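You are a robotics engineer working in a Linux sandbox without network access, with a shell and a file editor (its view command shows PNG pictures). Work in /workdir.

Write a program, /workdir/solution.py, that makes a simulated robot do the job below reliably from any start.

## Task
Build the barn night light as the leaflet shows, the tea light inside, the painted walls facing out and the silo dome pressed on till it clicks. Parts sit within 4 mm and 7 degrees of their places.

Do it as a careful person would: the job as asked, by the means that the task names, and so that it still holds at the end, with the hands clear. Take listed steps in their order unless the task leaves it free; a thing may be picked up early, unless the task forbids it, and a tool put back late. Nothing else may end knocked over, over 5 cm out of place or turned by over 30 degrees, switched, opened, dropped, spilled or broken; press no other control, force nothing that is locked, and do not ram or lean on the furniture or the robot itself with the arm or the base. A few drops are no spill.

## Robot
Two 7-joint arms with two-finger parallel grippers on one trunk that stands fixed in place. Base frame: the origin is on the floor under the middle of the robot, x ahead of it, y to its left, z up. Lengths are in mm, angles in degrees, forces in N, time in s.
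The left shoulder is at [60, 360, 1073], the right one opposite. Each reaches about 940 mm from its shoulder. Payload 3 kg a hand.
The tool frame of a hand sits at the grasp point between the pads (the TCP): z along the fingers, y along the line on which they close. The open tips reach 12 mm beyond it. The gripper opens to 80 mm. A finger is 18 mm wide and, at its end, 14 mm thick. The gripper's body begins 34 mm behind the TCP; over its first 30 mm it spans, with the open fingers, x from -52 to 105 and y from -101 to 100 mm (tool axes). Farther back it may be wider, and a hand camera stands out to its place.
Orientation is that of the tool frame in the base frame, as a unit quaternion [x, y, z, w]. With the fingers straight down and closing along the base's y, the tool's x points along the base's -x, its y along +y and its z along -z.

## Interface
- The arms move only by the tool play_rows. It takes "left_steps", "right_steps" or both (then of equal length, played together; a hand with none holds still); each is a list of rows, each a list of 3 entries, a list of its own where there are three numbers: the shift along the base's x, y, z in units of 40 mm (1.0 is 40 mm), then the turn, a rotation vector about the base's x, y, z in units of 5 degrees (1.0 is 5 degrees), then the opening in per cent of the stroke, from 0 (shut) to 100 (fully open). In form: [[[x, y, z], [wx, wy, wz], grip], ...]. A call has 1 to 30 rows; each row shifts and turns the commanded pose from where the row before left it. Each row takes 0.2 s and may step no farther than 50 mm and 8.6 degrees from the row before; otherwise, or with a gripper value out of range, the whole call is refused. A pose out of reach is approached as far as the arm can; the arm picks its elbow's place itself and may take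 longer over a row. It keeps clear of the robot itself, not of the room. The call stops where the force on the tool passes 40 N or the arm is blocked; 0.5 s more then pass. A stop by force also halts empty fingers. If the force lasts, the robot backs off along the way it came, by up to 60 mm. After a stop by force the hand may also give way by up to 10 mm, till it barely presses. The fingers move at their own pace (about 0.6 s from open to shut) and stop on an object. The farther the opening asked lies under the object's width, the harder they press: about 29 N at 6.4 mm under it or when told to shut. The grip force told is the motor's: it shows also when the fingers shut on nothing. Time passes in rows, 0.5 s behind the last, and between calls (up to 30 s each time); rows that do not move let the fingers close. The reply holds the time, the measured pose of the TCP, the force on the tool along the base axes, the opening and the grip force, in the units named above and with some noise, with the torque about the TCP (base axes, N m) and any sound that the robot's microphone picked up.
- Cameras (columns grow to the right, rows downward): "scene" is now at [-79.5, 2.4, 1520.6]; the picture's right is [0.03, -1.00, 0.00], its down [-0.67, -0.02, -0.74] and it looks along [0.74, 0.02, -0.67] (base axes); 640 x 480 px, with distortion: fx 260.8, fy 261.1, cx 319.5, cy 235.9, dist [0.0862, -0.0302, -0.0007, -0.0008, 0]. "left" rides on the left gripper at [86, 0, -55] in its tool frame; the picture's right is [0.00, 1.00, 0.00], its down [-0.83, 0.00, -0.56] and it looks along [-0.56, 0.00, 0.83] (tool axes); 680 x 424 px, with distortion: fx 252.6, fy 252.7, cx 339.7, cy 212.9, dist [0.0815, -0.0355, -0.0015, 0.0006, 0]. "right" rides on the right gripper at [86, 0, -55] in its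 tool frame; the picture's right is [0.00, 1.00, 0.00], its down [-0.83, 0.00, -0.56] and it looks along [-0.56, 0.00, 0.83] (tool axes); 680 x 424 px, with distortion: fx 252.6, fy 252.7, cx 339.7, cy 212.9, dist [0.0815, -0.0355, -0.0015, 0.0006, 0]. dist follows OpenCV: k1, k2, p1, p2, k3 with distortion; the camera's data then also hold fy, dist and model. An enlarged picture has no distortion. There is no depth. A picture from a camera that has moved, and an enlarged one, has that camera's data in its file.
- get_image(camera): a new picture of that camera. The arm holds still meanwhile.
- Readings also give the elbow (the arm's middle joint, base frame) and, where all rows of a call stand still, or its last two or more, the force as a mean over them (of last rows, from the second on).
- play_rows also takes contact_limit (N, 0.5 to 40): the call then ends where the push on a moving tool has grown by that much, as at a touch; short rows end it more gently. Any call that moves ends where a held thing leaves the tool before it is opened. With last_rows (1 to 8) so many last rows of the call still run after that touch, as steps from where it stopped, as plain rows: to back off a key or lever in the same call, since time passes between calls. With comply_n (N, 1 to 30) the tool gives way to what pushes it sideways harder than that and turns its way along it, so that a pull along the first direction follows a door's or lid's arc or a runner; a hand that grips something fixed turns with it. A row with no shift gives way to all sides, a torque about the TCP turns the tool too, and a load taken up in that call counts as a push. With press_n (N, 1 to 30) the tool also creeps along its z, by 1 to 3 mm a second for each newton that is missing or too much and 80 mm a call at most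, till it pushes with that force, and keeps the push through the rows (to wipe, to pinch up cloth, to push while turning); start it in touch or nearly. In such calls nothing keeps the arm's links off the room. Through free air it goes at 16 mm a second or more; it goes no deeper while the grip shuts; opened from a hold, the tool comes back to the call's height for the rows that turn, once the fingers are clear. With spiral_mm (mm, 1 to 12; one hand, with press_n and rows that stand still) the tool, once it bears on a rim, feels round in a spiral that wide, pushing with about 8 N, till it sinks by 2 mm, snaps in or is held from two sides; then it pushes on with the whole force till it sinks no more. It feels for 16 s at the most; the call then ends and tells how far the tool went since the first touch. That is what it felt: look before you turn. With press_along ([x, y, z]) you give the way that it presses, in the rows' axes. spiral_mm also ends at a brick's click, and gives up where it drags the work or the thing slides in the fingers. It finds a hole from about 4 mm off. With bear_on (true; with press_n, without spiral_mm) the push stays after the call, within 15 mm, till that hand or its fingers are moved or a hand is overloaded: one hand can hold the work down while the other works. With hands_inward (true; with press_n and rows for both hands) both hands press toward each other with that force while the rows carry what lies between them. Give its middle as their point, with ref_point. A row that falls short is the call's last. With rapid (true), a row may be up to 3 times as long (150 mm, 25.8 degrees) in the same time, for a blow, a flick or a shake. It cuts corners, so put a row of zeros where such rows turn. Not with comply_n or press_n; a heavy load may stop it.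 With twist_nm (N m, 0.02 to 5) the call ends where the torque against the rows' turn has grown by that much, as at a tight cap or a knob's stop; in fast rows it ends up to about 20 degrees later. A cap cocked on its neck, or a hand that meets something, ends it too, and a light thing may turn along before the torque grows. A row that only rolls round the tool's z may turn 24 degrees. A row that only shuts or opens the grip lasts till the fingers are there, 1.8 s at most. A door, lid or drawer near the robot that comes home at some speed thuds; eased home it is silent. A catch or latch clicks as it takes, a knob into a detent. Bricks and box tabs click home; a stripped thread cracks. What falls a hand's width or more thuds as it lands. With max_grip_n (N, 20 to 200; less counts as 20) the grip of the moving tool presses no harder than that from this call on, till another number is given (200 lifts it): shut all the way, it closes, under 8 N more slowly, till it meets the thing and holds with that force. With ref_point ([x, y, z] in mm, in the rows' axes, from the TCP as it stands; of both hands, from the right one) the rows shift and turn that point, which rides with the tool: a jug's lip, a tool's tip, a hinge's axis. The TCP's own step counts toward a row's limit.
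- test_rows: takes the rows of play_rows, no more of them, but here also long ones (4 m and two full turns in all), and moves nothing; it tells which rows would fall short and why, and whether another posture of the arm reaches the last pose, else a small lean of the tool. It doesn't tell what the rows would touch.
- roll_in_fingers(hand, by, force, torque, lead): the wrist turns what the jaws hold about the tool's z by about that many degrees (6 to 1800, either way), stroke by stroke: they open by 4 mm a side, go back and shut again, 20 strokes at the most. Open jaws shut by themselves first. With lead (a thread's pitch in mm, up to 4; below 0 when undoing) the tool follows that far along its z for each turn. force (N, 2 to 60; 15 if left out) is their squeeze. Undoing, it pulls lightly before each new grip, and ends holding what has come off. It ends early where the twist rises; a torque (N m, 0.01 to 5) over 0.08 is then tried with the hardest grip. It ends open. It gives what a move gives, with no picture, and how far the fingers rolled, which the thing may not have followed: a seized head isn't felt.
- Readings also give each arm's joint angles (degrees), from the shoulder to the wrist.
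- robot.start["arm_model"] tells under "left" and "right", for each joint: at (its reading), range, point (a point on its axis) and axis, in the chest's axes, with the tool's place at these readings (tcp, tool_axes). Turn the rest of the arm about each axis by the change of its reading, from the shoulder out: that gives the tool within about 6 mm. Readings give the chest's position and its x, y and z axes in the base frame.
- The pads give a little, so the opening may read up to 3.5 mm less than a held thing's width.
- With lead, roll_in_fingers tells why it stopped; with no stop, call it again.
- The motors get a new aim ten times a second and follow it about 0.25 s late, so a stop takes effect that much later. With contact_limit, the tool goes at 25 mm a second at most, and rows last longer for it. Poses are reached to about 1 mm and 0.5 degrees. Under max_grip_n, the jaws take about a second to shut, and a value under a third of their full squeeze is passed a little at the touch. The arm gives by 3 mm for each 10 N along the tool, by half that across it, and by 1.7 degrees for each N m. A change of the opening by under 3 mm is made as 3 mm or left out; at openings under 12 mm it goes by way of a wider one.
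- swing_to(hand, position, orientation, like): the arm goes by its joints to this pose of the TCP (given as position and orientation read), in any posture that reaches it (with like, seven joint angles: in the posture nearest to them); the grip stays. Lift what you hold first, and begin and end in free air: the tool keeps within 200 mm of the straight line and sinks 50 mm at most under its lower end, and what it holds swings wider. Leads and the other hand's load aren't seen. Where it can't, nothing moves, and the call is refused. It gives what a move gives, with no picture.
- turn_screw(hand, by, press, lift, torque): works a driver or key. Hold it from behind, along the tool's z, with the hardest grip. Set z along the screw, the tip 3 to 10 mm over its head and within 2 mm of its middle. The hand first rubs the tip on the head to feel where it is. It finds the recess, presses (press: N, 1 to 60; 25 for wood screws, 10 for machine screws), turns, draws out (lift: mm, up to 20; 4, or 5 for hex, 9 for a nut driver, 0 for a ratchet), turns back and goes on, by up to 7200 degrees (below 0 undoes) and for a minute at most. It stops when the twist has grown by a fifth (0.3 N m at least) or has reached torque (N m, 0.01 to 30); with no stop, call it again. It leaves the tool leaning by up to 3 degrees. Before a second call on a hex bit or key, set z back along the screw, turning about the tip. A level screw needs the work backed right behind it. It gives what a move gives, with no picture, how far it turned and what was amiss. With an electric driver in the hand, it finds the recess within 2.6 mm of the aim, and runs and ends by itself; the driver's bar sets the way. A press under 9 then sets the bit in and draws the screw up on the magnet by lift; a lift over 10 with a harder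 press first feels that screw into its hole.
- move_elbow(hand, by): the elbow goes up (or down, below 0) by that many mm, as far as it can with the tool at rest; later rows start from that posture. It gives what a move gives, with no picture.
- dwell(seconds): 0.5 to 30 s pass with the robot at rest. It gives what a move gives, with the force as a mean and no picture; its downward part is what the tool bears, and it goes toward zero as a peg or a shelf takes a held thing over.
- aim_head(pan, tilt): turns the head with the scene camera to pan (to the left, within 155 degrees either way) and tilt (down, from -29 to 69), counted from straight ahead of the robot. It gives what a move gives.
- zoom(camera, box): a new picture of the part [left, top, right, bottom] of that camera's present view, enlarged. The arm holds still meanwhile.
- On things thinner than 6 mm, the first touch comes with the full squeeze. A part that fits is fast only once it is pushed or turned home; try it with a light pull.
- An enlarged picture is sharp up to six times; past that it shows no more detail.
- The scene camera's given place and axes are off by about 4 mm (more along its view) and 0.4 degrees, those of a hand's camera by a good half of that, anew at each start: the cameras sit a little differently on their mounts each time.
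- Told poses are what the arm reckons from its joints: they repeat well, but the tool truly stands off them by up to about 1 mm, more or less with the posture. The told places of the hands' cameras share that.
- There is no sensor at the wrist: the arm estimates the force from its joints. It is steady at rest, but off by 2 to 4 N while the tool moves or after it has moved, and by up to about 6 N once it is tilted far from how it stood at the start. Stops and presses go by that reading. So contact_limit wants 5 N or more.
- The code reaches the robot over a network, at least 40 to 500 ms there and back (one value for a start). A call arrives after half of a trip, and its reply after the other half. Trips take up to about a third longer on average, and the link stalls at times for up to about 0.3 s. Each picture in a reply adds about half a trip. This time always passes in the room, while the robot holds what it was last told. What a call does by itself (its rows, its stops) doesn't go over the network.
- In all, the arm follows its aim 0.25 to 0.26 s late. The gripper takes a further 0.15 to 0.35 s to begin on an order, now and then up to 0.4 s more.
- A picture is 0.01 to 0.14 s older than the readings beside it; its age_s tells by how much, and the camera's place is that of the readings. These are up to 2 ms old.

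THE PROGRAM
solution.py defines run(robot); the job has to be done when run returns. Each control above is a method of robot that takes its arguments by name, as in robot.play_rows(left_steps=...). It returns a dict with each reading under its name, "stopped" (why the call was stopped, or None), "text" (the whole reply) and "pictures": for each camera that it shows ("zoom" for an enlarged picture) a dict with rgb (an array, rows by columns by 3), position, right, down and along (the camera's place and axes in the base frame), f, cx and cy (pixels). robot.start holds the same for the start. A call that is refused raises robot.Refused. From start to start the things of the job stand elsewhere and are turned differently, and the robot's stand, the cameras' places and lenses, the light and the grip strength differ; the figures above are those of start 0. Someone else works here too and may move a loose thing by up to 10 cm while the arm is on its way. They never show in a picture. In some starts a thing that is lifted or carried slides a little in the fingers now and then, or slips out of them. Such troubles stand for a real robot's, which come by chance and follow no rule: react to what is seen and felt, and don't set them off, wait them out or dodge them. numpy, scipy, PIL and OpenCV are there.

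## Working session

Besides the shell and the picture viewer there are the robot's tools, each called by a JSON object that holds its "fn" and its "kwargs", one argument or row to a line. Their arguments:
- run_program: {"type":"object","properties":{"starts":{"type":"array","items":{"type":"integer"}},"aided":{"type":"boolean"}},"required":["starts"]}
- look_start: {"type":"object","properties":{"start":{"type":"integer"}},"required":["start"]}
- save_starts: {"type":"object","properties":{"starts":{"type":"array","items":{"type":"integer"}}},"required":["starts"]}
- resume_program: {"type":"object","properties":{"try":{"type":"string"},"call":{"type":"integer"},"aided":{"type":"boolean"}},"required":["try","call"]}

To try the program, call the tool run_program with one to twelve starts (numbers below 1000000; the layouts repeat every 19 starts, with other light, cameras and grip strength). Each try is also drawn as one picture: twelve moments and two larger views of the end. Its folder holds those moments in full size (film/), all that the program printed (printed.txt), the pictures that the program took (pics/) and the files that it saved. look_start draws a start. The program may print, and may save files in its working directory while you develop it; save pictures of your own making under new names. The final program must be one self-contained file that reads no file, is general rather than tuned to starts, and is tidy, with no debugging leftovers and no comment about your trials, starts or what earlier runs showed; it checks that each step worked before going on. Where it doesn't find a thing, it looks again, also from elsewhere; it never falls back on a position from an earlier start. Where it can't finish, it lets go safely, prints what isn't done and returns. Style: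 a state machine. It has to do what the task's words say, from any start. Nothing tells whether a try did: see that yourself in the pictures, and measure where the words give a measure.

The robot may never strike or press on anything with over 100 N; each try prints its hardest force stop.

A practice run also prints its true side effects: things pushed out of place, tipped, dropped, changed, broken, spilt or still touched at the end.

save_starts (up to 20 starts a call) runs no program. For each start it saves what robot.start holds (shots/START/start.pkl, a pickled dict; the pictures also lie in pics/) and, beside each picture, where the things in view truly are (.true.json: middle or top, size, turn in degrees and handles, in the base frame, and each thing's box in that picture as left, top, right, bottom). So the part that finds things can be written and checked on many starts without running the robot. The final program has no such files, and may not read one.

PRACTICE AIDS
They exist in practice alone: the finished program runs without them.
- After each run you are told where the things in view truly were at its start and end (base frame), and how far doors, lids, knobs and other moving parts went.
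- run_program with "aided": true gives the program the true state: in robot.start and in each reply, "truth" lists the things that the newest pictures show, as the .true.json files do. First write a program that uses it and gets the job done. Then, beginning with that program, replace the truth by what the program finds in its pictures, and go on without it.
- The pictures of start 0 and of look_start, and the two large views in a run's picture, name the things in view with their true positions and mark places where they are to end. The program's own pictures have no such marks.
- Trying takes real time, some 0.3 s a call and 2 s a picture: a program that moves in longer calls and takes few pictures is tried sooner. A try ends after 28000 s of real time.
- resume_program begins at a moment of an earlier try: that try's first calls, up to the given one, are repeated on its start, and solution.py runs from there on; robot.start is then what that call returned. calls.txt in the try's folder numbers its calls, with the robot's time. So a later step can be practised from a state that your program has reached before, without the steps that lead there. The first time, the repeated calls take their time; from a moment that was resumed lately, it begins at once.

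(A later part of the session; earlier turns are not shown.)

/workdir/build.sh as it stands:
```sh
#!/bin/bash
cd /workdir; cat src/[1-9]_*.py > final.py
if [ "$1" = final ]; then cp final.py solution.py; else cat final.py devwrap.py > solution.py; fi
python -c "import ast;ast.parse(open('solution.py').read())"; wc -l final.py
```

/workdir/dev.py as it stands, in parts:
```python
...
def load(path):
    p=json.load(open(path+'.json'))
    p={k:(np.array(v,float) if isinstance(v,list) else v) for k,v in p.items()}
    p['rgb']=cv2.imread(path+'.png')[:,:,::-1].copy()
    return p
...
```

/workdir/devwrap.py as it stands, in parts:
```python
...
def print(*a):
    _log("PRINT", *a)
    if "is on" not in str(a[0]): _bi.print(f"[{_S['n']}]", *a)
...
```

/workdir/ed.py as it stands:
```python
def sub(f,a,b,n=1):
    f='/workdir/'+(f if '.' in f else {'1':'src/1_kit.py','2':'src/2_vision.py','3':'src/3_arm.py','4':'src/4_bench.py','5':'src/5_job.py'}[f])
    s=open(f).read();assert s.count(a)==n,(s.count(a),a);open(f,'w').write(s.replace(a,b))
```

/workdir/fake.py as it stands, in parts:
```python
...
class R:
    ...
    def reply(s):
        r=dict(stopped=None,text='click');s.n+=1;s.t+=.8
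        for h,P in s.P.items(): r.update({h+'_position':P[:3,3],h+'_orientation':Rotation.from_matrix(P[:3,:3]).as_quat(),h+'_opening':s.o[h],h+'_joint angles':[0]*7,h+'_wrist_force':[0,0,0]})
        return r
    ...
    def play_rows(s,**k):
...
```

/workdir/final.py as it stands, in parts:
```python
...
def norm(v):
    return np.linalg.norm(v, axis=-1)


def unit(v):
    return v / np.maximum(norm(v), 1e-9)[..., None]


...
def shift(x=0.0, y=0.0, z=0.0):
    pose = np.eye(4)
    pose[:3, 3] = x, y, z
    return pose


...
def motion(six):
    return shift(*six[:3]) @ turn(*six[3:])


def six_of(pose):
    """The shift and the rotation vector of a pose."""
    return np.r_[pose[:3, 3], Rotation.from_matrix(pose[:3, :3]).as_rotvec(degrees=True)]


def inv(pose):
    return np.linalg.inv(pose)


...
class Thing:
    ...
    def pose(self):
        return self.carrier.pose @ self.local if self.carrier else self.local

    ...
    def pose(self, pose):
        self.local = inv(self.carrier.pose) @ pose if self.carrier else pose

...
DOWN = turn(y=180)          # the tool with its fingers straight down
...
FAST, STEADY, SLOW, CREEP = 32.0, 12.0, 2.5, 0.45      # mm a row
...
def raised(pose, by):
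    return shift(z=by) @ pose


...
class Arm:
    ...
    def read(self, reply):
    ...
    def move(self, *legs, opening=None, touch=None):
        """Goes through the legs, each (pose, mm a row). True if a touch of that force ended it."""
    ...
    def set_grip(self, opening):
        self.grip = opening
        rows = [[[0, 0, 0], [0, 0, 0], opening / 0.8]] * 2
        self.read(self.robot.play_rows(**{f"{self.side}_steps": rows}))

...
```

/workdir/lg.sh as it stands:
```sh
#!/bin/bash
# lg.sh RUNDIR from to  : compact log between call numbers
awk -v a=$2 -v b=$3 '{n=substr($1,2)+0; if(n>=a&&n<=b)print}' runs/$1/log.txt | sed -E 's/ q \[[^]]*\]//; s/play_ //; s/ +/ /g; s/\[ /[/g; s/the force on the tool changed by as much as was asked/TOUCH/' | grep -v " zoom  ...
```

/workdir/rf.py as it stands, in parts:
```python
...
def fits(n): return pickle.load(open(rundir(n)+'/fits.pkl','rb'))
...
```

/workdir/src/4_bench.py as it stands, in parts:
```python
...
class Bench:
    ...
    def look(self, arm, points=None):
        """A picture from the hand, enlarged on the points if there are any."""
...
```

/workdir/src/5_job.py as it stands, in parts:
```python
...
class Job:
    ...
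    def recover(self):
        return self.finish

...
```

View /workdir/runs/015_start4/film.png

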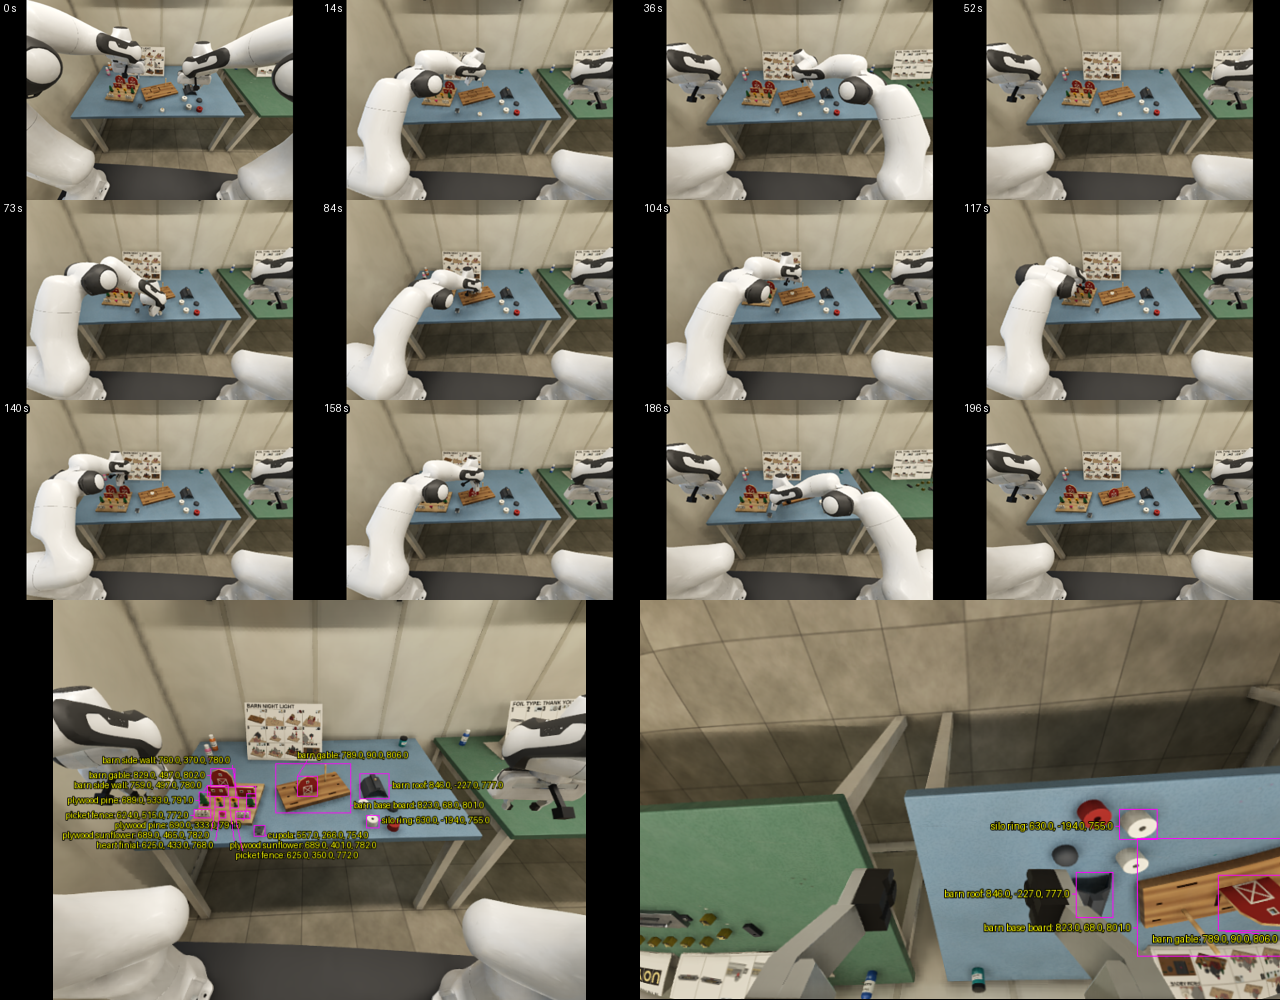

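```bash
cd /workdir && cat > t6.py <<'EOF'
import re,sys,numpy as np
np.set_printoptions(suppress=True,precision=1,linewidth=200)
cmd={};out=[]
for l in open(sys.argv[1]):
    m=re.match(r'\[(\d+) \d+\] (play_|swing|move_) (\w) (\d+) (\[[^\]]*\])?\s*([\d.]*)\s*-> (\[[^\]]*\])',l)
    if not m: continue
    n,k,h,r,d,lim,p=m.groups();p=np.array(eval(p))
    if k!='play_' or h not in cmd: cmd[h]=p;out.append(f'{n}{k}');continue
    cmd[h]=cmd[h]+np.array(d[1:-1].split(),float)
    if h=='l': out.append(f"{n}{'*' if lim else ''}{p-cmd[h]}")
print(re.sub(r' +',' ',' '.join(out[int(sys.argv[2]):int(sys.argv[3])])))
EOF
python t6.py runs/015_start19/log.txt 70 170; ./lg.sh 015_start4 80 88; python - <<'EOF'
import pickle
F=pickle.load(open('/workdir/runs/015_start4/fits.pkl','rb'));s=set()
for f in F:
    if f['pic'] not in s:
        s.add(f['pic']);print(f['pic'],[t['centre'] for t in f['truth'] or [] if 'cupola' in t['name']],end=' ')
EOF
```

```text
132[0.8 0.3 0.2] 133[ 1.3 0.4 -0.3] 134[1.4 0.2 0.6] 136*[0.7 0.4 0.8] 138*[ 1.3 -0.4 2. ] 139[ 1.3 -0.4 2. ] 140[ 0.9 -0.2 1.5] 141[0.7 0.7 1.5] 143move_ 144[-1. 0.6 1. ] 145[-1.2 0.7 0.9] 146[-1.1 0.8 0.8] 148[-1.4 0.8 1.1] 149*[-0.7 0.9 1. ] 150*[-1.3 1.4 0.7] 151[-1.2 1.2 0.7] 152[-1.4 1.8 0.8] 153[-1.8 1.5 0.6] 154move_ 155[-0.8 -0.4 -0.2] 156[0.5 0.1 0. ] 158*[-0.1 -0.3 0.5] 160*[ 0.2 -0.6 0.9] 161*[ 0.1 -0.3 2. ] 162*[ 0.4 -0.3 3. ] 163[ 0.1 -0.4 2. ] 164[ 0.1 -0.1 2.1] 165[-0.3 -0.2 2.7] 166[ 0.2 -0.7 2. ] 168[-0.1 0.1 1.7] 169[-0.7 -0.5 1.6] 171[-0.2 -1.2 2.5] 172*[-0. -0.7 2.5] 173*[-0.1 -0.4 2.5] 174[-0.3 -0.5 2.4] 175[-0.3 -1.1 2.2] 176[-0.6 -1. 2.4] 177[ 0.2 -1.2 1.9] 178[ 0.2 -1. 2.2] 180*[-0.1 -1.2 2.4] 182*[ 0.2 -1.4 4. ] 183*[ 0.3 -1.2 4.2] 184*[ 0.1 -1.2 4.6] 185[-0.3 -0.8 3.8] 187*[-0.2 -0.9 3.5] 189*[ 0.2 -1.3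 4.6] 190*[ 0. -1.2 5.8] 191*[ 0.1 -1.3 5.6] 192[-0.3 -0.9 5.9] 194*[-0.4 -1.1 5. ] 196*[-0.3 -1. 7. ] 197*[-0.2 -0.9 7.5] 198*[-0.6 -0.9 7.3] 199[-0.1 -0.6 6.4] 201*[-0.2 -1.5 6.2] 203*[-0.2 -1.2 8. ] 204*[ 0.2 -1.6 8.7] 205*[ 0.2 -1.6 9.5] 206[-0.1 -1.2 8.2] 208[ 0.3 -1.1 8.9] 209[-0.2 -1.3 7.8] 210swing
[80 167] l 8 [0. 0. 60.] -> [789.5, 89.8, 903.6] F [1.9, 0.5, -1.4] o 18.1 
[80 167] == check front gable
[81 169] l 9 [-19.49 8.62 3.33] -> [770.1, 98.3, 907.0] F [3.1, 1.5, 1.7] o 18.1 
[82 169] fit#90 board 0.87/864 [0.12 0.07 0.17 0. 0. -0.01] @ [823.13 67.3 762.17] -65.7 true-err [0.13 -0.7 -0.08] 0.3 tilt 0
[82 169] fit#91 front gable 0.80/694 [0.16 -0.04 -0.18 -0.23 0.14 0.09] @ [788.72 90.01 761.99] -65.7 true-err [-0.12 -0.04 0.49] 0.3 tilt 0
[82 169] PRINT The front gable is on.
[82 169] == choose front gable
[82 169] == clear_way back gable
[82 169] == pick cupola
[82 169] plan right [0.79 -0. 24.91 20.38 -0. 178.84] 0 0
[83 175] l 21 [-339.77 421.51 142.99] -> [429.6, 519.0, 1049.5] F [0.8, 1.3, -0.9] o 18.1 
[84 176] swing l 0 -> [429.7, 520.1, 1049.5] F [0.6, 0.6, 0.3] o 18.1 
[85 182] r 28 [179.4 734.42 -150.68] -> [610.3, 214.0, 898.1] F [-0.8, -1.4, 1.7] o 46.1 
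[86 184] r 7 [-0.5 0.42 -73.19] -> [609.4, 215.6, 825.5] F [1.5, 0.2, 1.5] o 46.1 
[87 184] fit#92 cupola 0.09/151 [-5.72 3.94 0.09 0. 0. 5.55] @ [604.15 219.15 740.09] -89.0 
[87 184] PRINT Trouble: the cupola is not where it was
[87 184] == recover cupola
[87 184] == finish cupola
[88 186] l 2 [0 0 0] -> [429.7, 520.1, 1049.7] F [0.6, 1.5, -0.1] o 28.0 
4 [[610.0, 215.0, 754.0]] 6 [[610.0, 215.0, 754.0]] 8 [[610.0, 215.0, 754.0]] 10 [[610.0, 215.0, 754.0]] 12 [[610.0, 215.0, 754.0]] 16 [[610.0, 215.0, 754.0]] 18 [[610.0, 215.0, 754.0]] 20 [[610.0, 215.0, 754.0]] 22 [[610.0, 215.0, 754.0]] 26 [[610.0, 215.0, 754.0]] 29 [[610.0, 215.0, 754.0]] 38 [[610.0, 215.0, 754.0]] 40 [[610.0, 215.0, 754.0]] 43 [[610.0, 215.0, 754.0]] 45 [[610.0, 215.0, 754.0]] 51 [[610.0, 215.0, 754.0]] 54 [[610.0, 215.0, 754.0]] 62 [[610.0, 215.0, 754.0]] 66 [[610.0, 215.0, 754.0]] 75 [[610.0, 215.0, 754.0]] 77 [[610.0, 215.0, 754.0]] 82 [[610.0, 215.0, 754.0]] 87 [[568.0, 256.0, 754.0]] 
```

```bash
cd /workdir && cat > solution.py <<'EOF'
import numpy as np
np.set_printoptions(suppress=True,precision=1)
def run(robot):
    last=[np.array(robot.start['left_position'])]
    def go(tag,d,n,**k):
        r=robot.play_rows(left_steps=[[(np.array(d)/40).tolist(),[0,0,0],100]]*n,**k)
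        p=np.array(r['left_position']);print(tag,np.array(d)*n,k or '',p-last[0]-np.array(d)*n);last[0]=p
    go('to',(16,-20,-12),10)
    for k in({},{'contact_limit':9}):
        go('a',(0,0,-.15),30,**k);go('a',(0,0,-.15),30,**k)
        go('b',(0,0,-.45),30,**k);go('b',(0,0,-.45),30,**k)
        go('still',(0,0,0),2)
        go('c',(0,0,-.55),30,**k)
        go('still',(0,0,0),2)
        go('up',(0,0,5.25),10)
    for i in range(6): go('y',(0,.3,0),1)
    for i in range(6): go('y',(0,-.3,0),1,contact_limit=9)
    for i in range(3):
        go('w',(0,0,-1.5),10,contact_limit=9);go('w',(0,0,1.5),10)
EOF
```

```text
(no output)
```

{"fn": "run_program", "kwargs": {
  "starts": [19],
  "aided": true
}}

```text
start 19: the program ran to its end; ended at 111 s after 35 calls; force stops 0; side effects: none; picture: runs/016_start19/film.png
truly, at the start (base frame, mm): barn base board middle [803.0, 5.0, 801.0], turned -101.0 degrees; barn gable middle [842.0, 392.0, 802.0], turned -98.0 degrees; barn gable middle [824.0, 265.0, 802.0], turned -98.0 degrees; barn side wall middle [772.0, 401.0, 780.0], turned -98.0 degrees; barn side wall middle [755.0, 275.0, 780.0], turned -98.0 degrees; plywood pine middle [708.0, 447.0, 791.0], turned -98.0 degrees; plywood pine middle [681.0, 248.0, 791.0], turned -98.0 degrees; plywood sunflower middle [699.0, 379.0, 782.0], turned -98.0 degrees; plywood sunflower middle [690.0, 316.0, 782.0], turned -98.0 degrees; picket fence middle [641.0, 437.0, 772.0], turned -98.0 degrees; picket fence middle [619.0, 275.0, 772.0], turned -98.0 degrees; battery tea light middle [650.0, 13.0, 757.0], turned -92.0 degrees; barn roof middle [928.0, -264.0, 777.0], turned -87.0 degrees; cupola middle [629.0, 112.0, 754.0], turned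 -85.0 degrees; heart finial middle [630.0, 356.0, 768.0], turned -98.0 degrees; silo ring middle [646.0, -196.0, 755.0], turned -85.0 degrees
truly, at the end (base frame, mm): barn base board middle [803.0, 5.0, 801.0], turned -101.0 degrees; barn gable middle [842.0, 392.0, 802.0], turned -98.0 degrees; barn gable middle [824.0, 265.0, 802.0], turned -98.0 degrees; barn side wall middle [772.0, 401.0, 780.0], turned -98.0 degrees; barn side wall middle [755.0, 275.0, 780.0], turned -98.0 degrees; plywood pine middle [708.0, 447.0, 791.0], turned -98.0 degrees; plywood pine middle [681.0, 248.0, 791.0], turned -98.0 degrees; plywood sunflower middle [699.0, 379.0, 782.0], turned -98.0 degrees; plywood sunflower middle [690.0, 316.0, 782.0], turned -98.0 degrees; picket fence middle [641.0, 437.0, 772.0], turned -98.0 degrees; picket fence middle [619.0, 275.0, 772.0], turned -98.0 degrees; battery tea light middle [650.0, 13.0, 757.0], turned -92.0 degrees; barn roof middle [928.0, -264.0, 777.0], turned -87.0 degrees; cupola middle [629.0, 112.0, 754.0], turned -85.0 degrees; heart finial middle [630.0, 356.0, 768.0], turned -98.0 degrees; silo ring middle [646.0, -196.0, 755.0], turned -85.0 degrees
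to [ 160 -200 -120]  [-0.3  0.6 -0.3]
a [ 0.   0.  -4.5]  [ 1.  -0.8  1.5]
a [ 0.   0.  -4.5]  [-0.9  0.1  1.6]
b [  0.    0.  -13.5]  [-0.2  0.5  1.3]
b [  0.    0.  -13.5]  [ 0.5 -0.3  1.6]
still [0 0 0]  [0.  0.  0.1]
c [  0.    0.  -16.5]  [ 0.3 -0.1 -0.9]
still [0 0 0]  [0. 0. 0.]
up [ 0.   0.  52.5]  [-0.4  0.3 -1.3]
a [ 0.   0.  -4.5] {'contact_limit': 9} [ 0.2 -0.9  1.5]
a [ 0.   0.  -4.5] {'contact_limit': 9} [-0.1  0.3  1.4]
b [  0.    0.  -13.5] {'contact_limit': 9} [-0.1 -0.1  1.7]
b [  0.    0.  -13.5] {'contact_limit': 9} [0.  0.6 2.3]
still [0 0 0]  [-0.2 -0.3 -0.9]
c [  0.    0.  -16.5] {'contact_limit': 9} [ 0.4  0.2 -0.6]
still [0 0 0]  [0.  0.  0.1]
up [ 0.   0.  52.5]  [ 0.2 -0.6 -0.6]
y [0.  0.3 0. ]  [ 0.   0.9 -0.5]
y [0.  0.3 0. ]  [ 0.  -0.4  0.1]
y [0.  0.3 0. ]  [ 0.  -0.3  0. ]
y [0.  0.3 0. ]  [ 0.  -0.3  0. ]
y [0.  0.3 0. ]  [-0.3  0.7  0.3]
y [0.  0.3 0. ]  [ 0.  -0.4 -0.1]
y [ 0.  -0.3  0. ] {'contact_limit': 9} [0.  0.3 0. ]
y [ 0.  -0.3  0. ] {'contact_limit': 9} [0.  0.3 0. ]
y [ 0.  -0.3  0. ] {'contact_limit': 9} [ 0.1 -0.5 -0.1]
y [ 0.  -0.3  0. ] {'contact_limit': 9} [0.1 0.3 0. ]
y [ 0.  -0.3  0. ] {'contact_limit': 9} [0.  0.3 0. ]
y [ 0.  -0.3  0. ] {'contact_limit': 9} [ 0.2 -1.   0.1]
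w [  0.   0. -15.] {'contact_limit': 9} [-0.3  0.5  0.2]
w [ 0.  0. 15.]  [-0.1  0.1 -0.7]
w [  0.   0. -15.] {'contact_limit': 9} [0.3 0.2 0.4]
w [ 0.  0. 15.]  [-0.2 -0.6  0.1]
w [  0.   0. -15.] {'contact_limit': 9} [ 0.2  0.  -0.5]
w [ 0.  0. 15.]  [-0.1  0.7  0.6]
```

```bash
cd /workdir && python - <<'EOF'
from ed import sub
sub('3','''        self.clicked = False
        self.read(start)
''','''        self.clicked = False
        self.aim = DOWN         # the pose last asked for, from which the next rows count
        self.read(start)
''')
sub('3','''        self.palm.pose = pose
''','''        self.palm.pose = pose
        lag = six_of(inv(self.aim) @ pose)
        followed = not reply.get("stopped") and norm(lag[:3]) < 1.6 and norm(lag[3:]) < 0.7
        self.aim = self.aim @ motion(lag / 4) if followed else pose
''')
sub('3','''        poses = [self.pose]
''','''        poses = [self.aim]
''')
sub('3','''        rows = [[((b[:3, 3] - a[:3, 3]) / 40).tolist(), (six_of(b @ inv(a))[3:] / 5).tolist(), self.grip / 0.8]
                for a, b in zip(poses, poses[1:])]
''','''        places = np.round([pose[:3, 3] for pose in poses], 1)       # the robot counts in tenths of a mm
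        rows = [[(way / 40).tolist(), (six_of(b @ inv(a))[3:] / 5).tolist(), self.grip / 0.8]
                for way, a, b in zip(np.diff(places, axis=0), poses, poses[1:])]
''')
sub('3','''            self.read(reply)
            if reply["stopped"]:''','''            self.aim = poses[min(first + 30, len(rows))]
            self.read(reply)
            if reply["stopped"]:''')
sub('5','''        self.arm.move((raised(end, self.arm.pose[2, 3] - end[2, 3]), 6))
''','''        end[2, 3] = self.arm.pose[2, 3]
        give = 4 * unit(end[:3, 3] - self.arm.pose[:3, 3])
        self.arm.move((shift(*give) @ end, 6), (end, SLOW))
''')
sub('5','''    def recover(self):
        return self.finish
''','''    def recover(self):
        """Frees the hands before a fresh look."""
        for arm in self.bench.arms:
            if any(thing.carrier is arm.palm for thing in self.bench.things):
                return self.finish
            if arm.grip == 0:
                arm.set_grip(min(arm.opening + 10, 80))
        return self.survey
''')
EOF
./build.sh; python fake.py 0 4 1 10
```

```text
1369 final.py
0 HAUL rack [730. 338. -98.]>[722. 362. -98.]; HAUL board [ 803.   -0. -101.]>[ 788.   25. -104.]; aside cupola r [ 628. -396.]; HAUL board [ 788.   25. -104.]>[660.  65. -98.]; All parts are on. {} sim 912s calls 351 cpu 9
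4 HAUL rack [798. 410. -93.]>[718. 434. -93.]; aside cupola r [ 640. -384.]; HAUL board [826.  70. -65.]>[668. 120. -86.]; HAUL rack [718. 434. -93.]>[790. 434. -93.]; All parts are on. {} sim 907s calls 349 cpu 8
1 HAUL rack [751. 333. -71.]>[719. 357. -71.]; HAUL rack [719. 357. -71.]>[743. 357. -71.]; aside cupola r [ 580. -480.]; HAUL board [ 772.  -37. -104.]>[620.  20. -94.]; Trouble: no grasp suits the right fence; Trouble: no grasp suits the right fence; Trouble: no grasp suits the right fence; Trouble: no grasp suits the right fence; Not done: right fence, left fence {} sim 819s calls 320 cpu 8
10 HAUL rack [756. 269. -98.]>[724. 293. -98.]; aside cupola r [ 568. -456.]; HAUL board [ 820.  -71. -115.]>[ 741.  -29. -141.]; HAUL board [ 741.  -29. -141.]>[ 660.  -25. -122.]; HAUL rack [724. 293. -98.]>[748. 293. -98.]; All parts are on. {('right pine', 'lim'): array([  -0.,   93.,  -78.,  638., -170., 1032.])} sim 928s calls 363 cpu 9
```

{"fn": "run_program", "kwargs": {
  "starts": [19,4,10,7],
  "aided": true
}}

```text
start 19: the program ran to its end; ended at 143 s after 61 calls; force stops 0; side effects: none; picture: runs/017_start19/film.png
truly, at the start (base frame, mm): barn base board middle [803.0, 5.0, 801.0], turned -101.0 degrees; barn gable middle [842.0, 392.0, 802.0], turned -98.0 degrees; barn gable middle [824.0, 265.0, 802.0], turned -98.0 degrees; barn side wall middle [772.0, 401.0, 780.0], turned -98.0 degrees; barn side wall middle [755.0, 275.0, 780.0], turned -98.0 degrees; plywood pine middle [708.0, 447.0, 791.0], turned -98.0 degrees; plywood pine middle [681.0, 248.0, 791.0], turned -98.0 degrees; plywood sunflower middle [699.0, 379.0, 782.0], turned -98.0 degrees; plywood sunflower middle [690.0, 316.0, 782.0], turned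 -98.0 degrees; picket fence middle [641.0, 437.0, 772.0], turned -98.0 degrees; picket fence middle [619.0, 275.0, 772.0], turned -98.0 degrees; battery tea light middle [650.0, 13.0, 757.0], turned -92.0 degrees; barn roof middle [928.0, -264.0, 777.0], turned -87.0 degrees; cupola middle [629.0, 112.0, 754.0], turned -85.0 degrees; heart finial middle [630.0, 356.0, 768.0], turned -98.0 degrees; silo ring middle [646.0, -196.0, 755.0], turned -85.0 degrees
truly, at the end (base frame, mm): barn base board middle [803.0, 5.0, 801.0], turned -101.0 degrees; barn gable middle [842.0, 392.0, 802.0], turned -98.0 degrees; barn gable middle [824.0, 265.0, 802.0], turned -98.0 degrees; barn side wall middle [772.0, 401.0, 780.0], turned -98.0 degrees; barn side wall middle [755.0, 275.0, 780.0], turned -98.0 degrees; plywood pine middle [708.0, 447.0, 791.0], turned -98.0 degrees; plywood pine middle [681.0, 248.0, 791.0], turned -98.0 degrees; plywood sunflower middle [699.0, 379.0, 782.0], turned -98.0 degrees; plywood sunflower middle [690.0, 316.0, 782.0], turned -98.0 degrees; picket fence middle [641.0, 437.0, 772.0], turned -98.0 degrees; picket fence middle [619.0, 275.0, 772.0], turned -98.0 degrees; battery tea light middle [832.0, 34.0, 778.0], turned -13.0 degrees; barn roof middle [928.0, -264.0, 777.0], turned -87.0 degrees; cupola middle [629.0, 112.0, 754.0], turned -85.0 degrees; heart finial middle [630.0, 356.0, 768.0], turned -98.0 degrees; silo ring middle [646.0, -196.0, 755.0], turned -85.0 degrees
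[56] Trouble: the tea light does not go in
[61] Not done: tea light, front gable, back gable, left wall, right wall, roof, cupola, heart, lower white ring, red ring, upper white ring, dome, left sunflower, right sunflower, right pine, left pine, right fence, left fence

start 4: the program ran to its end; ended at 1042 s after 491 calls; force stops 0; side effects: none; picture: runs/017_start4/film.png
truly, at the start (base frame, mm): barn base board middle [823.0, 68.0, 801.0], turned -66.0 degrees; barn gable middle [908.0, 464.0, 802.0], turned -94.0 degrees; barn gable middle [899.0, 337.0, 802.0], turned -94.0 degrees; barn side wall middle [838.0, 469.0, 780.0], turned -94.0 degrees; barn side wall middle [830.0, 341.0, 780.0], turned -94.0 degrees; plywood pine middle [770.0, 509.0, 791.0], turned -94.0 degrees; plywood pine middle [757.0, 310.0, 791.0], turned -94.0 degrees; plywood sunflower middle [766.0, 442.0, 782.0], turned -94.0 degrees; plywood sunflower middle [762.0, 378.0, 782.0], turned -94.0 degrees; picket fence middle [704.0, 496.0, 772.0], turned -94.0 degrees; picket fence middle [694.0, 332.0, 772.0], turned -94.0 degrees; battery tea light middle [585.0, 25.0, 757.0], turned -89.0 degrees; barn roof middle [846.0, -227.0, 777.0], turned -82.0 degrees; cupola middle [610.0, 215.0, 754.0], turned -95.0 degrees; heart finial middle [699.0, 414.0, 768.0], turned -94.0 degrees; silo ring middle [630.0, -194.0, 755.0], turned -80.0 degrees
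truly, at the end (base frame, mm): barn base board middle [675.0, 113.0, 801.0], turned -85.0 degrees; barn gable middle [737.0, 154.0, 806.0], turned 95.0 degrees; barn gable middle [649.0, 146.0, 806.0], turned -85.0 degrees; barn side wall middle [689.0, 194.0, 784.0], turned -175.0 degrees; barn side wall middle [698.0, 106.0, 784.0], turned 5.0 degrees; plywood pine middle [720.0, 246.0, 795.0], turned -85.0 degrees; plywood pine middle [744.0, -15.0, 795.0], turned -85.0 degrees; plywood sunflower middle [651.0, 237.0, 786.0], turned -85.0 degrees; plywood sunflower middle [672.0, -16.0, 786.0], turned -85.0 degrees; picket fence middle [598.0, 221.0, 776.0], turned -84.0 degrees; picket fence middle [616.0, 32.0, 776.0], turned -84.0 degrees; battery tea light middle [694.0, 149.0, 775.0], turned -8.0 degrees; barn roof middle [693.0, 150.0, 848.0], turned -85.0 degrees; cupola middle [693.0, 150.0, 890.0], turned -85.0 degrees; heart finial middle [693.0, 149.0, 914.0], turned -85.0 degrees; silo ring middle [714.0, 38.0, 777.0], turned -80.0 degrees
[260] Trouble: the lower white ring is not where it was
[491] All parts are on.

start 10: the program ran to its end; ended at 210 s after 103 calls; force stops 0; side effects: none; picture: runs/017_start10/film.png
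truly, at the start (base frame, mm): barn base board middle [811.0, -72.0, 801.0], turned -114.0 degrees; barn gable middle [856.0, 317.0, 802.0], turned -97.0 degrees; barn gable middle [840.0, 190.0, 802.0], turned -97.0 degrees; barn side wall middle [787.0, 325.0, 780.0], turned -97.0 degrees; barn side wall middle [771.0, 198.0, 780.0], turned -97.0 degrees; plywood pine middle [722.0, 370.0, 791.0], turned -97.0 degrees; plywood pine middle [697.0, 171.0, 791.0], turned -97.0 degrees; plywood sunflower middle [713.0, 302.0, 782.0], turned -97.0 degrees; plywood sunflower middle [705.0, 239.0, 782.0], turned -97.0 degrees; picket fence middle [655.0, 360.0, 772.0], turned -97.0 degrees; picket fence middle [635.0, 197.0, 772.0], turned -97.0 degrees; battery tea light middle [593.0, -116.0, 757.0], turned -98.0 degrees; barn roof middle [817.0, -379.0, 777.0], turned -95.0 degrees; cupola middle [610.0, -59.0, 754.0], turned -117.0 degrees; heart finial middle [645.0, 279.0, 768.0], turned -97.0 degrees; silo ring middle [593.0, -236.0, 755.0], turned -86.0 degrees
truly, at the end (base frame, mm): barn base board middle [811.0, -72.0, 801.0], turned -114.0 degrees; barn gable middle [838.0, 340.0, 802.0], turned -97.0 degrees; barn gable middle [822.0, 213.0, 802.0], turned -97.0 degrees; barn side wall middle [769.0, 348.0, 780.0], turned -97.0 degrees; barn side wall middle [753.0, 222.0, 780.0], turned -97.0 degrees; plywood pine middle [704.0, 393.0, 791.0], turned -98.0 degrees; plywood pine middle [679.0, 195.0, 791.0], turned -97.0 degrees; plywood sunflower middle [694.0, 326.0, 782.0], turned -97.0 degrees; plywood sunflower middle [687.0, 262.0, 782.0], turned -97.0 degrees; picket fence middle [637.0, 383.0, 772.0], turned -97.0 degrees; picket fence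 middle [616.0, 220.0, 772.0], turned -97.0 degrees; battery tea light middle [846.0, -48.0, 775.0], turned 178.0 degrees; barn roof middle [817.0, -379.0, 777.0], turned -95.0 degrees; cupola middle [610.0, -59.0, 754.0], turned -117.0 degrees; heart finial middle [627.0, 302.0, 768.0], turned -97.0 degrees; silo ring middle [593.0, -236.0, 755.0], turned -86.0 degrees
[4] Trouble: cannot find the tea light
[6] Trouble: cannot find the tea light
[74] Trouble: the cupola is not where it was
[82] Trouble: the cupola is not where it was
[90] Trouble: the cupola is not where it was
[98] Trouble: the cupola is not where it was
[103] Not done: front gable, back gable, left wall, right wall, roof, cupola, heart, lower white ring, red ring, upper white ring, dome, left sunflower, right sunflower, right pine, left pine, right fence, left fence

start 7: the program ran to its end; ended at 161 s after 69 calls; force stops 0; side effects: none; picture: runs/017_start7/film.png
truly, at the start (base frame, mm): barn base board middle [811.0, -53.0, 801.0], turned -99.0 degrees; barn gable middle [848.0, 334.0, 802.0], turned -99.0 degrees; barn gable middle [828.0, 208.0, 802.0], turned -99.0 degrees; barn side wall middle [779.0, 345.0, 780.0], turned -99.0 degrees; barn side wall middle [758.0, 219.0, 780.0], turned -99.0 degrees; plywood pine middle [716.0, 392.0, 791.0], turned -99.0 degrees; plywood pine middle [684.0, 195.0, 791.0], turned -99.0 degrees; plywood sunflower middle [705.0, 325.0, 782.0], turned -99.0 degrees; plywood sunflower middle [694.0, 262.0, 782.0], turned -99.0 degrees; picket fence middle [649.0, 385.0, 772.0], turned -99.0 degrees; picket fence middle [622.0, 223.0, 772.0], turned -99.0 degrees; battery tea light middle [655.0, -92.0, 757.0], turned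 -64.0 degrees; barn roof middle [822.0, -310.0, 777.0], turned -101.0 degrees; cupola middle [687.0, 123.0, 754.0], turned -95.0 degrees; heart finial middle [635.0, 304.0, 768.0], turned -99.0 degrees; silo ring middle [627.0, -263.0, 755.0], turned -111.0 degrees
truly, at the end (base frame, mm): barn base board middle [811.0, -53.0, 801.0], turned -99.0 degrees; barn gable middle [848.0, 334.0, 802.0], turned -99.0 degrees; barn gable middle [828.0, 208.0, 802.0], turned -99.0 degrees; barn side wall middle [779.0, 345.0, 780.0], turned -99.0 degrees; barn side wall middle [758.0, 219.0, 780.0], turned -99.0 degrees; plywood pine middle [716.0, 392.0, 791.0], turned -99.0 degrees; plywood pine middle [684.0, 195.0, 791.0], turned -99.0 degrees; plywood sunflower middle [705.0, 325.0, 782.0], turned -99.0 degrees; plywood sunflower middle [694.0, 262.0, 782.0], turned -99.0 degrees; picket fence middle [649.0, 385.0, 772.0], turned -99.0 degrees; picket fence middle [622.0, 223.0, 772.0], turned -99.0 degrees; battery tea light middle [839.0, -20.0, 778.0], turned -118.0 degrees; barn roof middle [822.0, -310.0, 777.0], turned -101.0 degrees; cupola middle [687.0, 123.0, 754.0], turned -95.0 degrees; heart finial middle [635.0, 304.0, 768.0], turned -99.0 degrees; silo ring middle [627.0, -263.0, 755.0], turned -111.0 degrees
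[29] Trouble: the tea light is not where it was
[64] Trouble: the tea light does not go in
[69] Not done: tea light, front gable, back gable, left wall, right wall, roof, cupola, heart, lower white ring, red ring, upper white ring, dome, left sunflower, right sunflower, right pine, left pine, right fence, left fence
```

View /workdir/runs/017_start4/film.png

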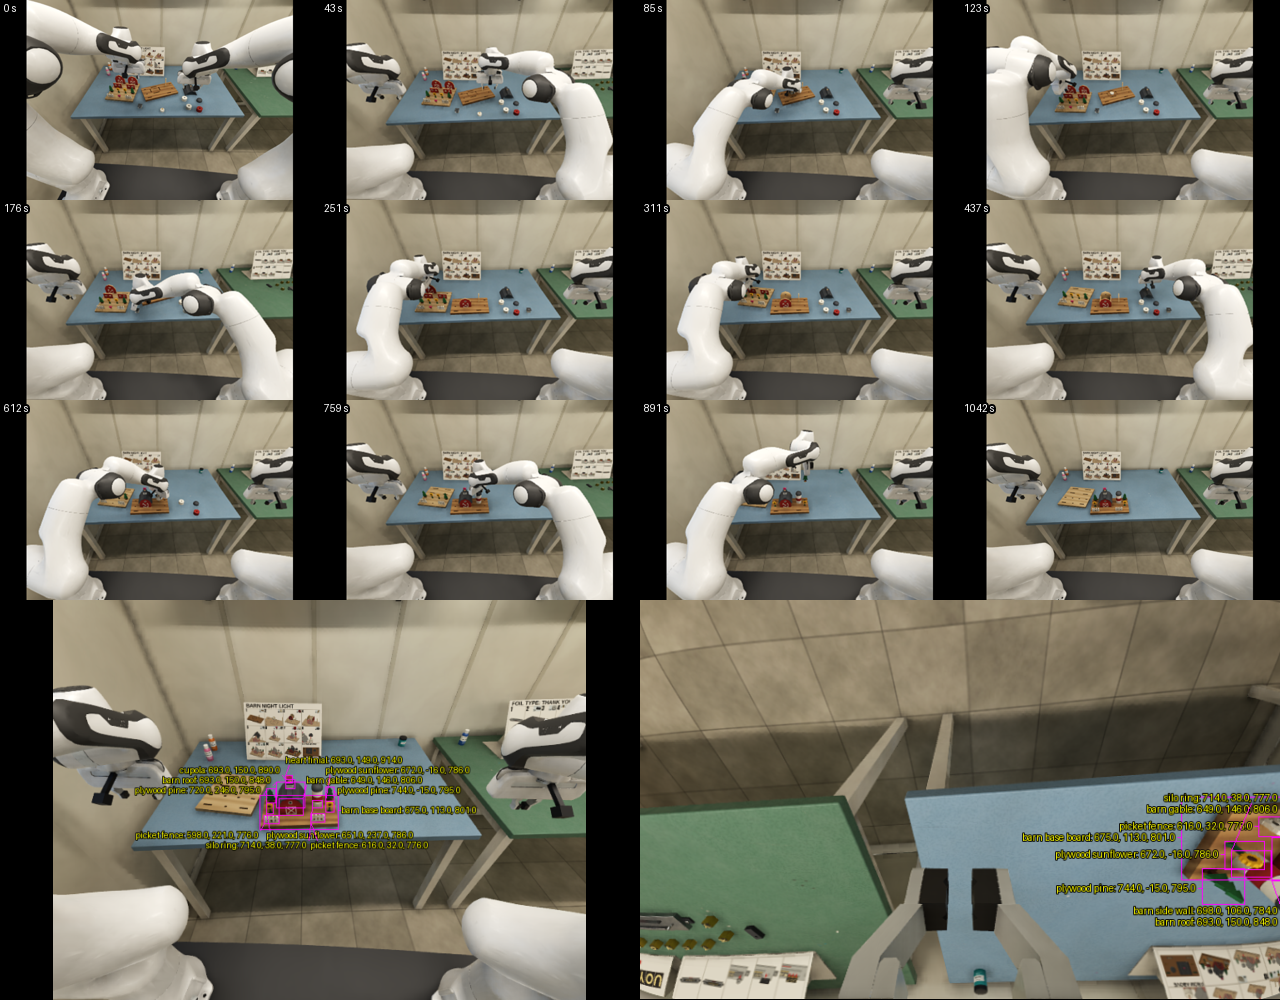

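```bash
cd /workdir; ./lg.sh 017_start19 28 46 170; echo; grep "fit.*tea" runs/017_start7/log.txt | sed -E 's/ +/ /g' | tail -12 | cut -c1-170; echo; grep "fit.*cupola" runs/017_start10/log.txt | sed -E 's/ +/ /g' | tail -5| cut -c1-170;  grep "fit.*tea" runs/017_start10/log.txt | sed -E 's/ +/ /g' | head -7| cut -c1-170
```

```text
[28 70] l 7 [-0.1 -0.1 -80.7] -> [649.8, 14.1, 818.6] F [1.2, 0.0, 1.1] o 48.0 
[29 70] fit#72 tea light 0.72/185 [1.72 0.57 1.1 0. 0. -0. ] @ [651.31 13.3 741.1 ] -105.0 true-err [1.31 0.3 1.6 ] -13.0 tilt 0
[30 72] l 6 [1.7 0.6 -24. ] -> [651.7, 14.9, 795.5] F [1.6, -2.2, 0.3] o 48.0 
[31 76] l 13 [0. -0.1 -30.8] 9.0 -> [651.9, 14.8, 764.5] F [0.9, -3.1, 0.2] o 48.0 
[32 78] l 4 [-0.1 0. -4. ] 9.0 -> [652.1, 15.1, 760.4] F [2.1, -1.5, 2.0] o 48.0 
[33 79] l 2 [0 0 0] -> [652.1, 14.9, 760.5] F [2.0, -1.7, 0.9] o 34.2 
[34 81] l 6 [0.3 0.2 14.1] -> [651.5, 14.8, 774.5] F [1.9, -1.2, -0.6] o 34.2 
[34 81] == carry tea light
[35 84] l 8 [-0.5 -0.1 131.5] -> [651.3, 15.1, 906.6] F [1.5, -1.8, -0.9] o 34.2 
[36 88] l 15 [176.6 20.7 -0.1] -> [828.5, 35.4, 905.7] F [-0.3, -2.2, 0.6] o 34.2 
[37 90] l 8 [-0.1 0. -96.5] -> [828.0, 35.3, 809.2] F [1.1, -2.0, 0.9] o 34.2 
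[37 90] == insert tea light
[38 90] fit#73 board 0.97/730 [1.01 0.01 -0.12 0. 0. -0.06] @ [802.59 4.49 761.88] -100.6 true-err [-0.41 -0.51 -0.37] 0.4 tilt 0
[38 90] fit#74 tea light 0.45/158 [0.66 0.22 0.5 0.01 -0.1 -0. ] @ [829.53 34.55 789.19] -25.3 true-err [-1.49 -0.35 0.69] -12.3 tilt 0
[39 94] l 10 [1.4 -0.3 -22.3] 9.0 -> [829.2, 35.3, 786.7] F [0.3, -1.8, 2.3] o 34.2 
[40 94] fit#75 board 0.98/552 [-0.11 0.29 0.05 0. 0. -0.01] @ [802.48 4.78 762.05] -100.6 true-err [-0.52 -0.22 -0.2 ] 0.4 tilt 0
[40 94] fit#76 tea light 0.37/161 [0. 0. 0.04 0.04 -0.02 -0.01] @ [830.24 34.83 766.76] -25.3 true-err [-0.78 -0.06 0.26] -12.3 tilt 0
[41 99] l 19 [0. 0.3 -9.3] 9.0 -> [829.9, 35.1, 782.4] F [-0.4, -2.2, 8.5] o 34.2 
[42 101] l 6 [0. 0. 14.7] -> [829.0, 35.5, 792.3] F [1.4, -0.8, -0.6] o 34.2 
[42 101] == insert tea light
[43 101] fit#77 board 0.99/614 [0.2 -0.18 -0.23 0. 0. 0.01] @ [802.68 4.6 761.77] -100.6 true-err [-0.32 -0.4 -0.48] 0.4 tilt 0
[43 101] fit#78 tea light 0.40/161 [0.02 -0.02 0.03 0.04 -0.09 -0.02] @ [830.38 34.93 771.9 ] -25.6 true-err [-0.65 -0.05 0.4 ] -12.6 tilt 0
[44 104] l 7 [0.5 -0.2 -5.4] 9.0 -> [830.2, 35.4, 786.7] F [0.6, -2.6, 1.3] o 34.2 
[45 104] fit#79 board 0.99/556 [-0.19 0.07 0.02 0. 0. -0.03] @ [802.49 4.67 762.02] -100.6 true-err [-0.51 -0.33 -0.23] 0.4 tilt 0
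[45 104] fit#80 tea light 0.38/162 [0.01 0.03 0.02 0.04 -0.07 -0.01] @ [831.5 34.81 766.8 ] -25.6 true-err [-1.55 -0.15 0.3 ] -12.6 tilt 0
[46 109] l 19 [-0.4 0. -9.2] 9.0 -> [829.8, 34.9, 782.3] F [-0.2, -1.2, 6.3] o 34.2 

[34 79] fit#97 tea light 0.26/145 [-0.02 -6.84 0. 0. 0. 0. ] @ [1009.77 204. 740. ] -90.0 
[34 79] fit#98 tea light 0.23/148 [-8.3 1.98 0. 0. 0. 0. ] @ [990.65 -8.63 740. ] -90.0 
[34 79] fit#99 tea light 0.26/148 [-3.28 4.53 0. 0. 0. 0. ] @ [990.64 -8.52 740. ] -90.0 
[37 88] fit#100 tea light 0.73/184 [-1.32 0.61 1.33 0. 0. 0. ] @ [652.05 -42. 741.33] 105.0 true-err [ 1.05 -1. 1.83] -11.0 tilt 0
[46 108] fit#102 tea light 0.50/159 [ 0.27 0.01 0.33 0. 0.03 -0. ] @ [840.11 -23.24 789.33] 50.5 true-err [ 0.13 -1.26 0.83] -11.5 tilt 0
[48 112] fit#104 tea light 0.35/159 [-0.09 0.02 0.03 0. 0.05 -0. ] @ [839.66 -21.57 768.15] 50.5 true-err [ 0.68 -0.59 1.65] -11.5 tilt 0
[51 119] fit#106 tea light 0.52/154 [-0.04 0.02 0.02 0.01 -0.05 -0.01] @ [839.67 -21.14 778.11] 50.9 true-err [ 0.68 -1.17 1.61] -11.1 tilt 0
[53 122] fit#108 tea light 0.40/159 [-0.08 0.01 0.05 0.01 -0.03 -0. ] @ [839.22 -21.15 767.69] 50.9 true-err [ 0.22 -1.18 1.19] -11.1 tilt 0
[56 130] fit#110 tea light 0.45/154 [-0.06 0.1 0.02 -0. -0.06 0. ] @ [839.5 -21.34 772.28] 50.6 true-err [ 0.51 -1.29 0.78] -11.4 tilt 0
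[58 132] fit#112 tea light 0.39/156 [-0.07 -0.02 0.07 0. 0. -0. ] @ [838.76 -21.37 768.07] 50.7 true-err [ 0.76 -1.31 0.57] -11.3 tilt 0
[61 140] fit#114 tea light 0.45/154 [-0.05 0.06 0.01 0. 0. -0. ] @ [838.66 -21.15 772.61] 50.7 true-err [ 0.67 -1.09 1.11] -11.3 tilt 0
[63 143] fit#116 tea light 0.40/159 [-0.06 -0.13 0.06 -0. -0.06 0. ] @ [839.94 -21.23 768.32] 50.6 true-err [ 0.94 -0.33 0.81] -11.4 tilt 0

[82 166] fit#122 cupola 0.50/182 [ 0.41 0.77 -0.12 0. 0. -0.59] @ [609.97 -57.7 739.88] -26.7 true-err [-0.03 1.3 -0.1 ] -89.7 tilt 0
[87 175] fit#127 cupola 0.93/128 [-0.05 0.05 0. 0. 0. -0.13] @ [609.51 -58.41 740. ] -26.3 true-err [-0.49 0.59 0.01] -89.3 tilt 0
[90 183] fit#131 cupola 0.49/182 [ 0.42 0.81 -0.09 0. 0. -0.48] @ [609.93 -57.6 739.91] -26.8 true-err [-0.07 1.4 -0.07] -89.8 tilt 0
[95 192] fit#136 cupola 0.93/128 [ 0.06 -0.02 0. 0. 0. -0.2 ] @ [609.57 -58.43 740. ] -26.5 true-err [-0.43 0.57 0.01] -89.5 tilt 0
[98 199] fit#140 cupola 0.49/182 [ 0.43 0.69 -0.2 0. 0. -0.27] @ [609.99 -57.74 739.8 ] -26.7 true-err [-0.01 1.26 -0.19] -89.7 tilt 0
[4 5] fit#48 tea light 0.24/146 [-3.98 -9.22 0. 0. 0. 0. ] @ [1007.8 -50.73 740. ] -90.0 
[4 5] fit#49 tea light 0.19/140 [1.64 6.9 0. 0. 0. 0. ] @ [ 999.37 -115.85 740. ] -90.0 
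[4 5] fit#50 tea light 0.28/145 [-4.29 -0.66 0. 0. 0. 0. ] @ [1036.58 20.57 740. ] -90.0 
[4 5] fit#51 tea light 0.30/145 [-0.46 3.65 0. 0. 0. 0. ] @ [1036.23 20.53 740. ] -90.0 
[4 5] fit#52 tea light 0.24/134 [ 2.5 -0.06 0. 0. 0. 0. ] @ [550.18 505.08 740. ] -90.0 
[4 5] fit#53 tea light 0.00/88 [0. 0. 0. 0. 0. 0.] @ [721.43 697.29 740. ] -90.0 
[6 10] fit#62 tea light 0.21/146 [-2.19 -5.69 0. 0. 0. 0. ] @ [1011.6 -52.6 740. ] -90.0 
```

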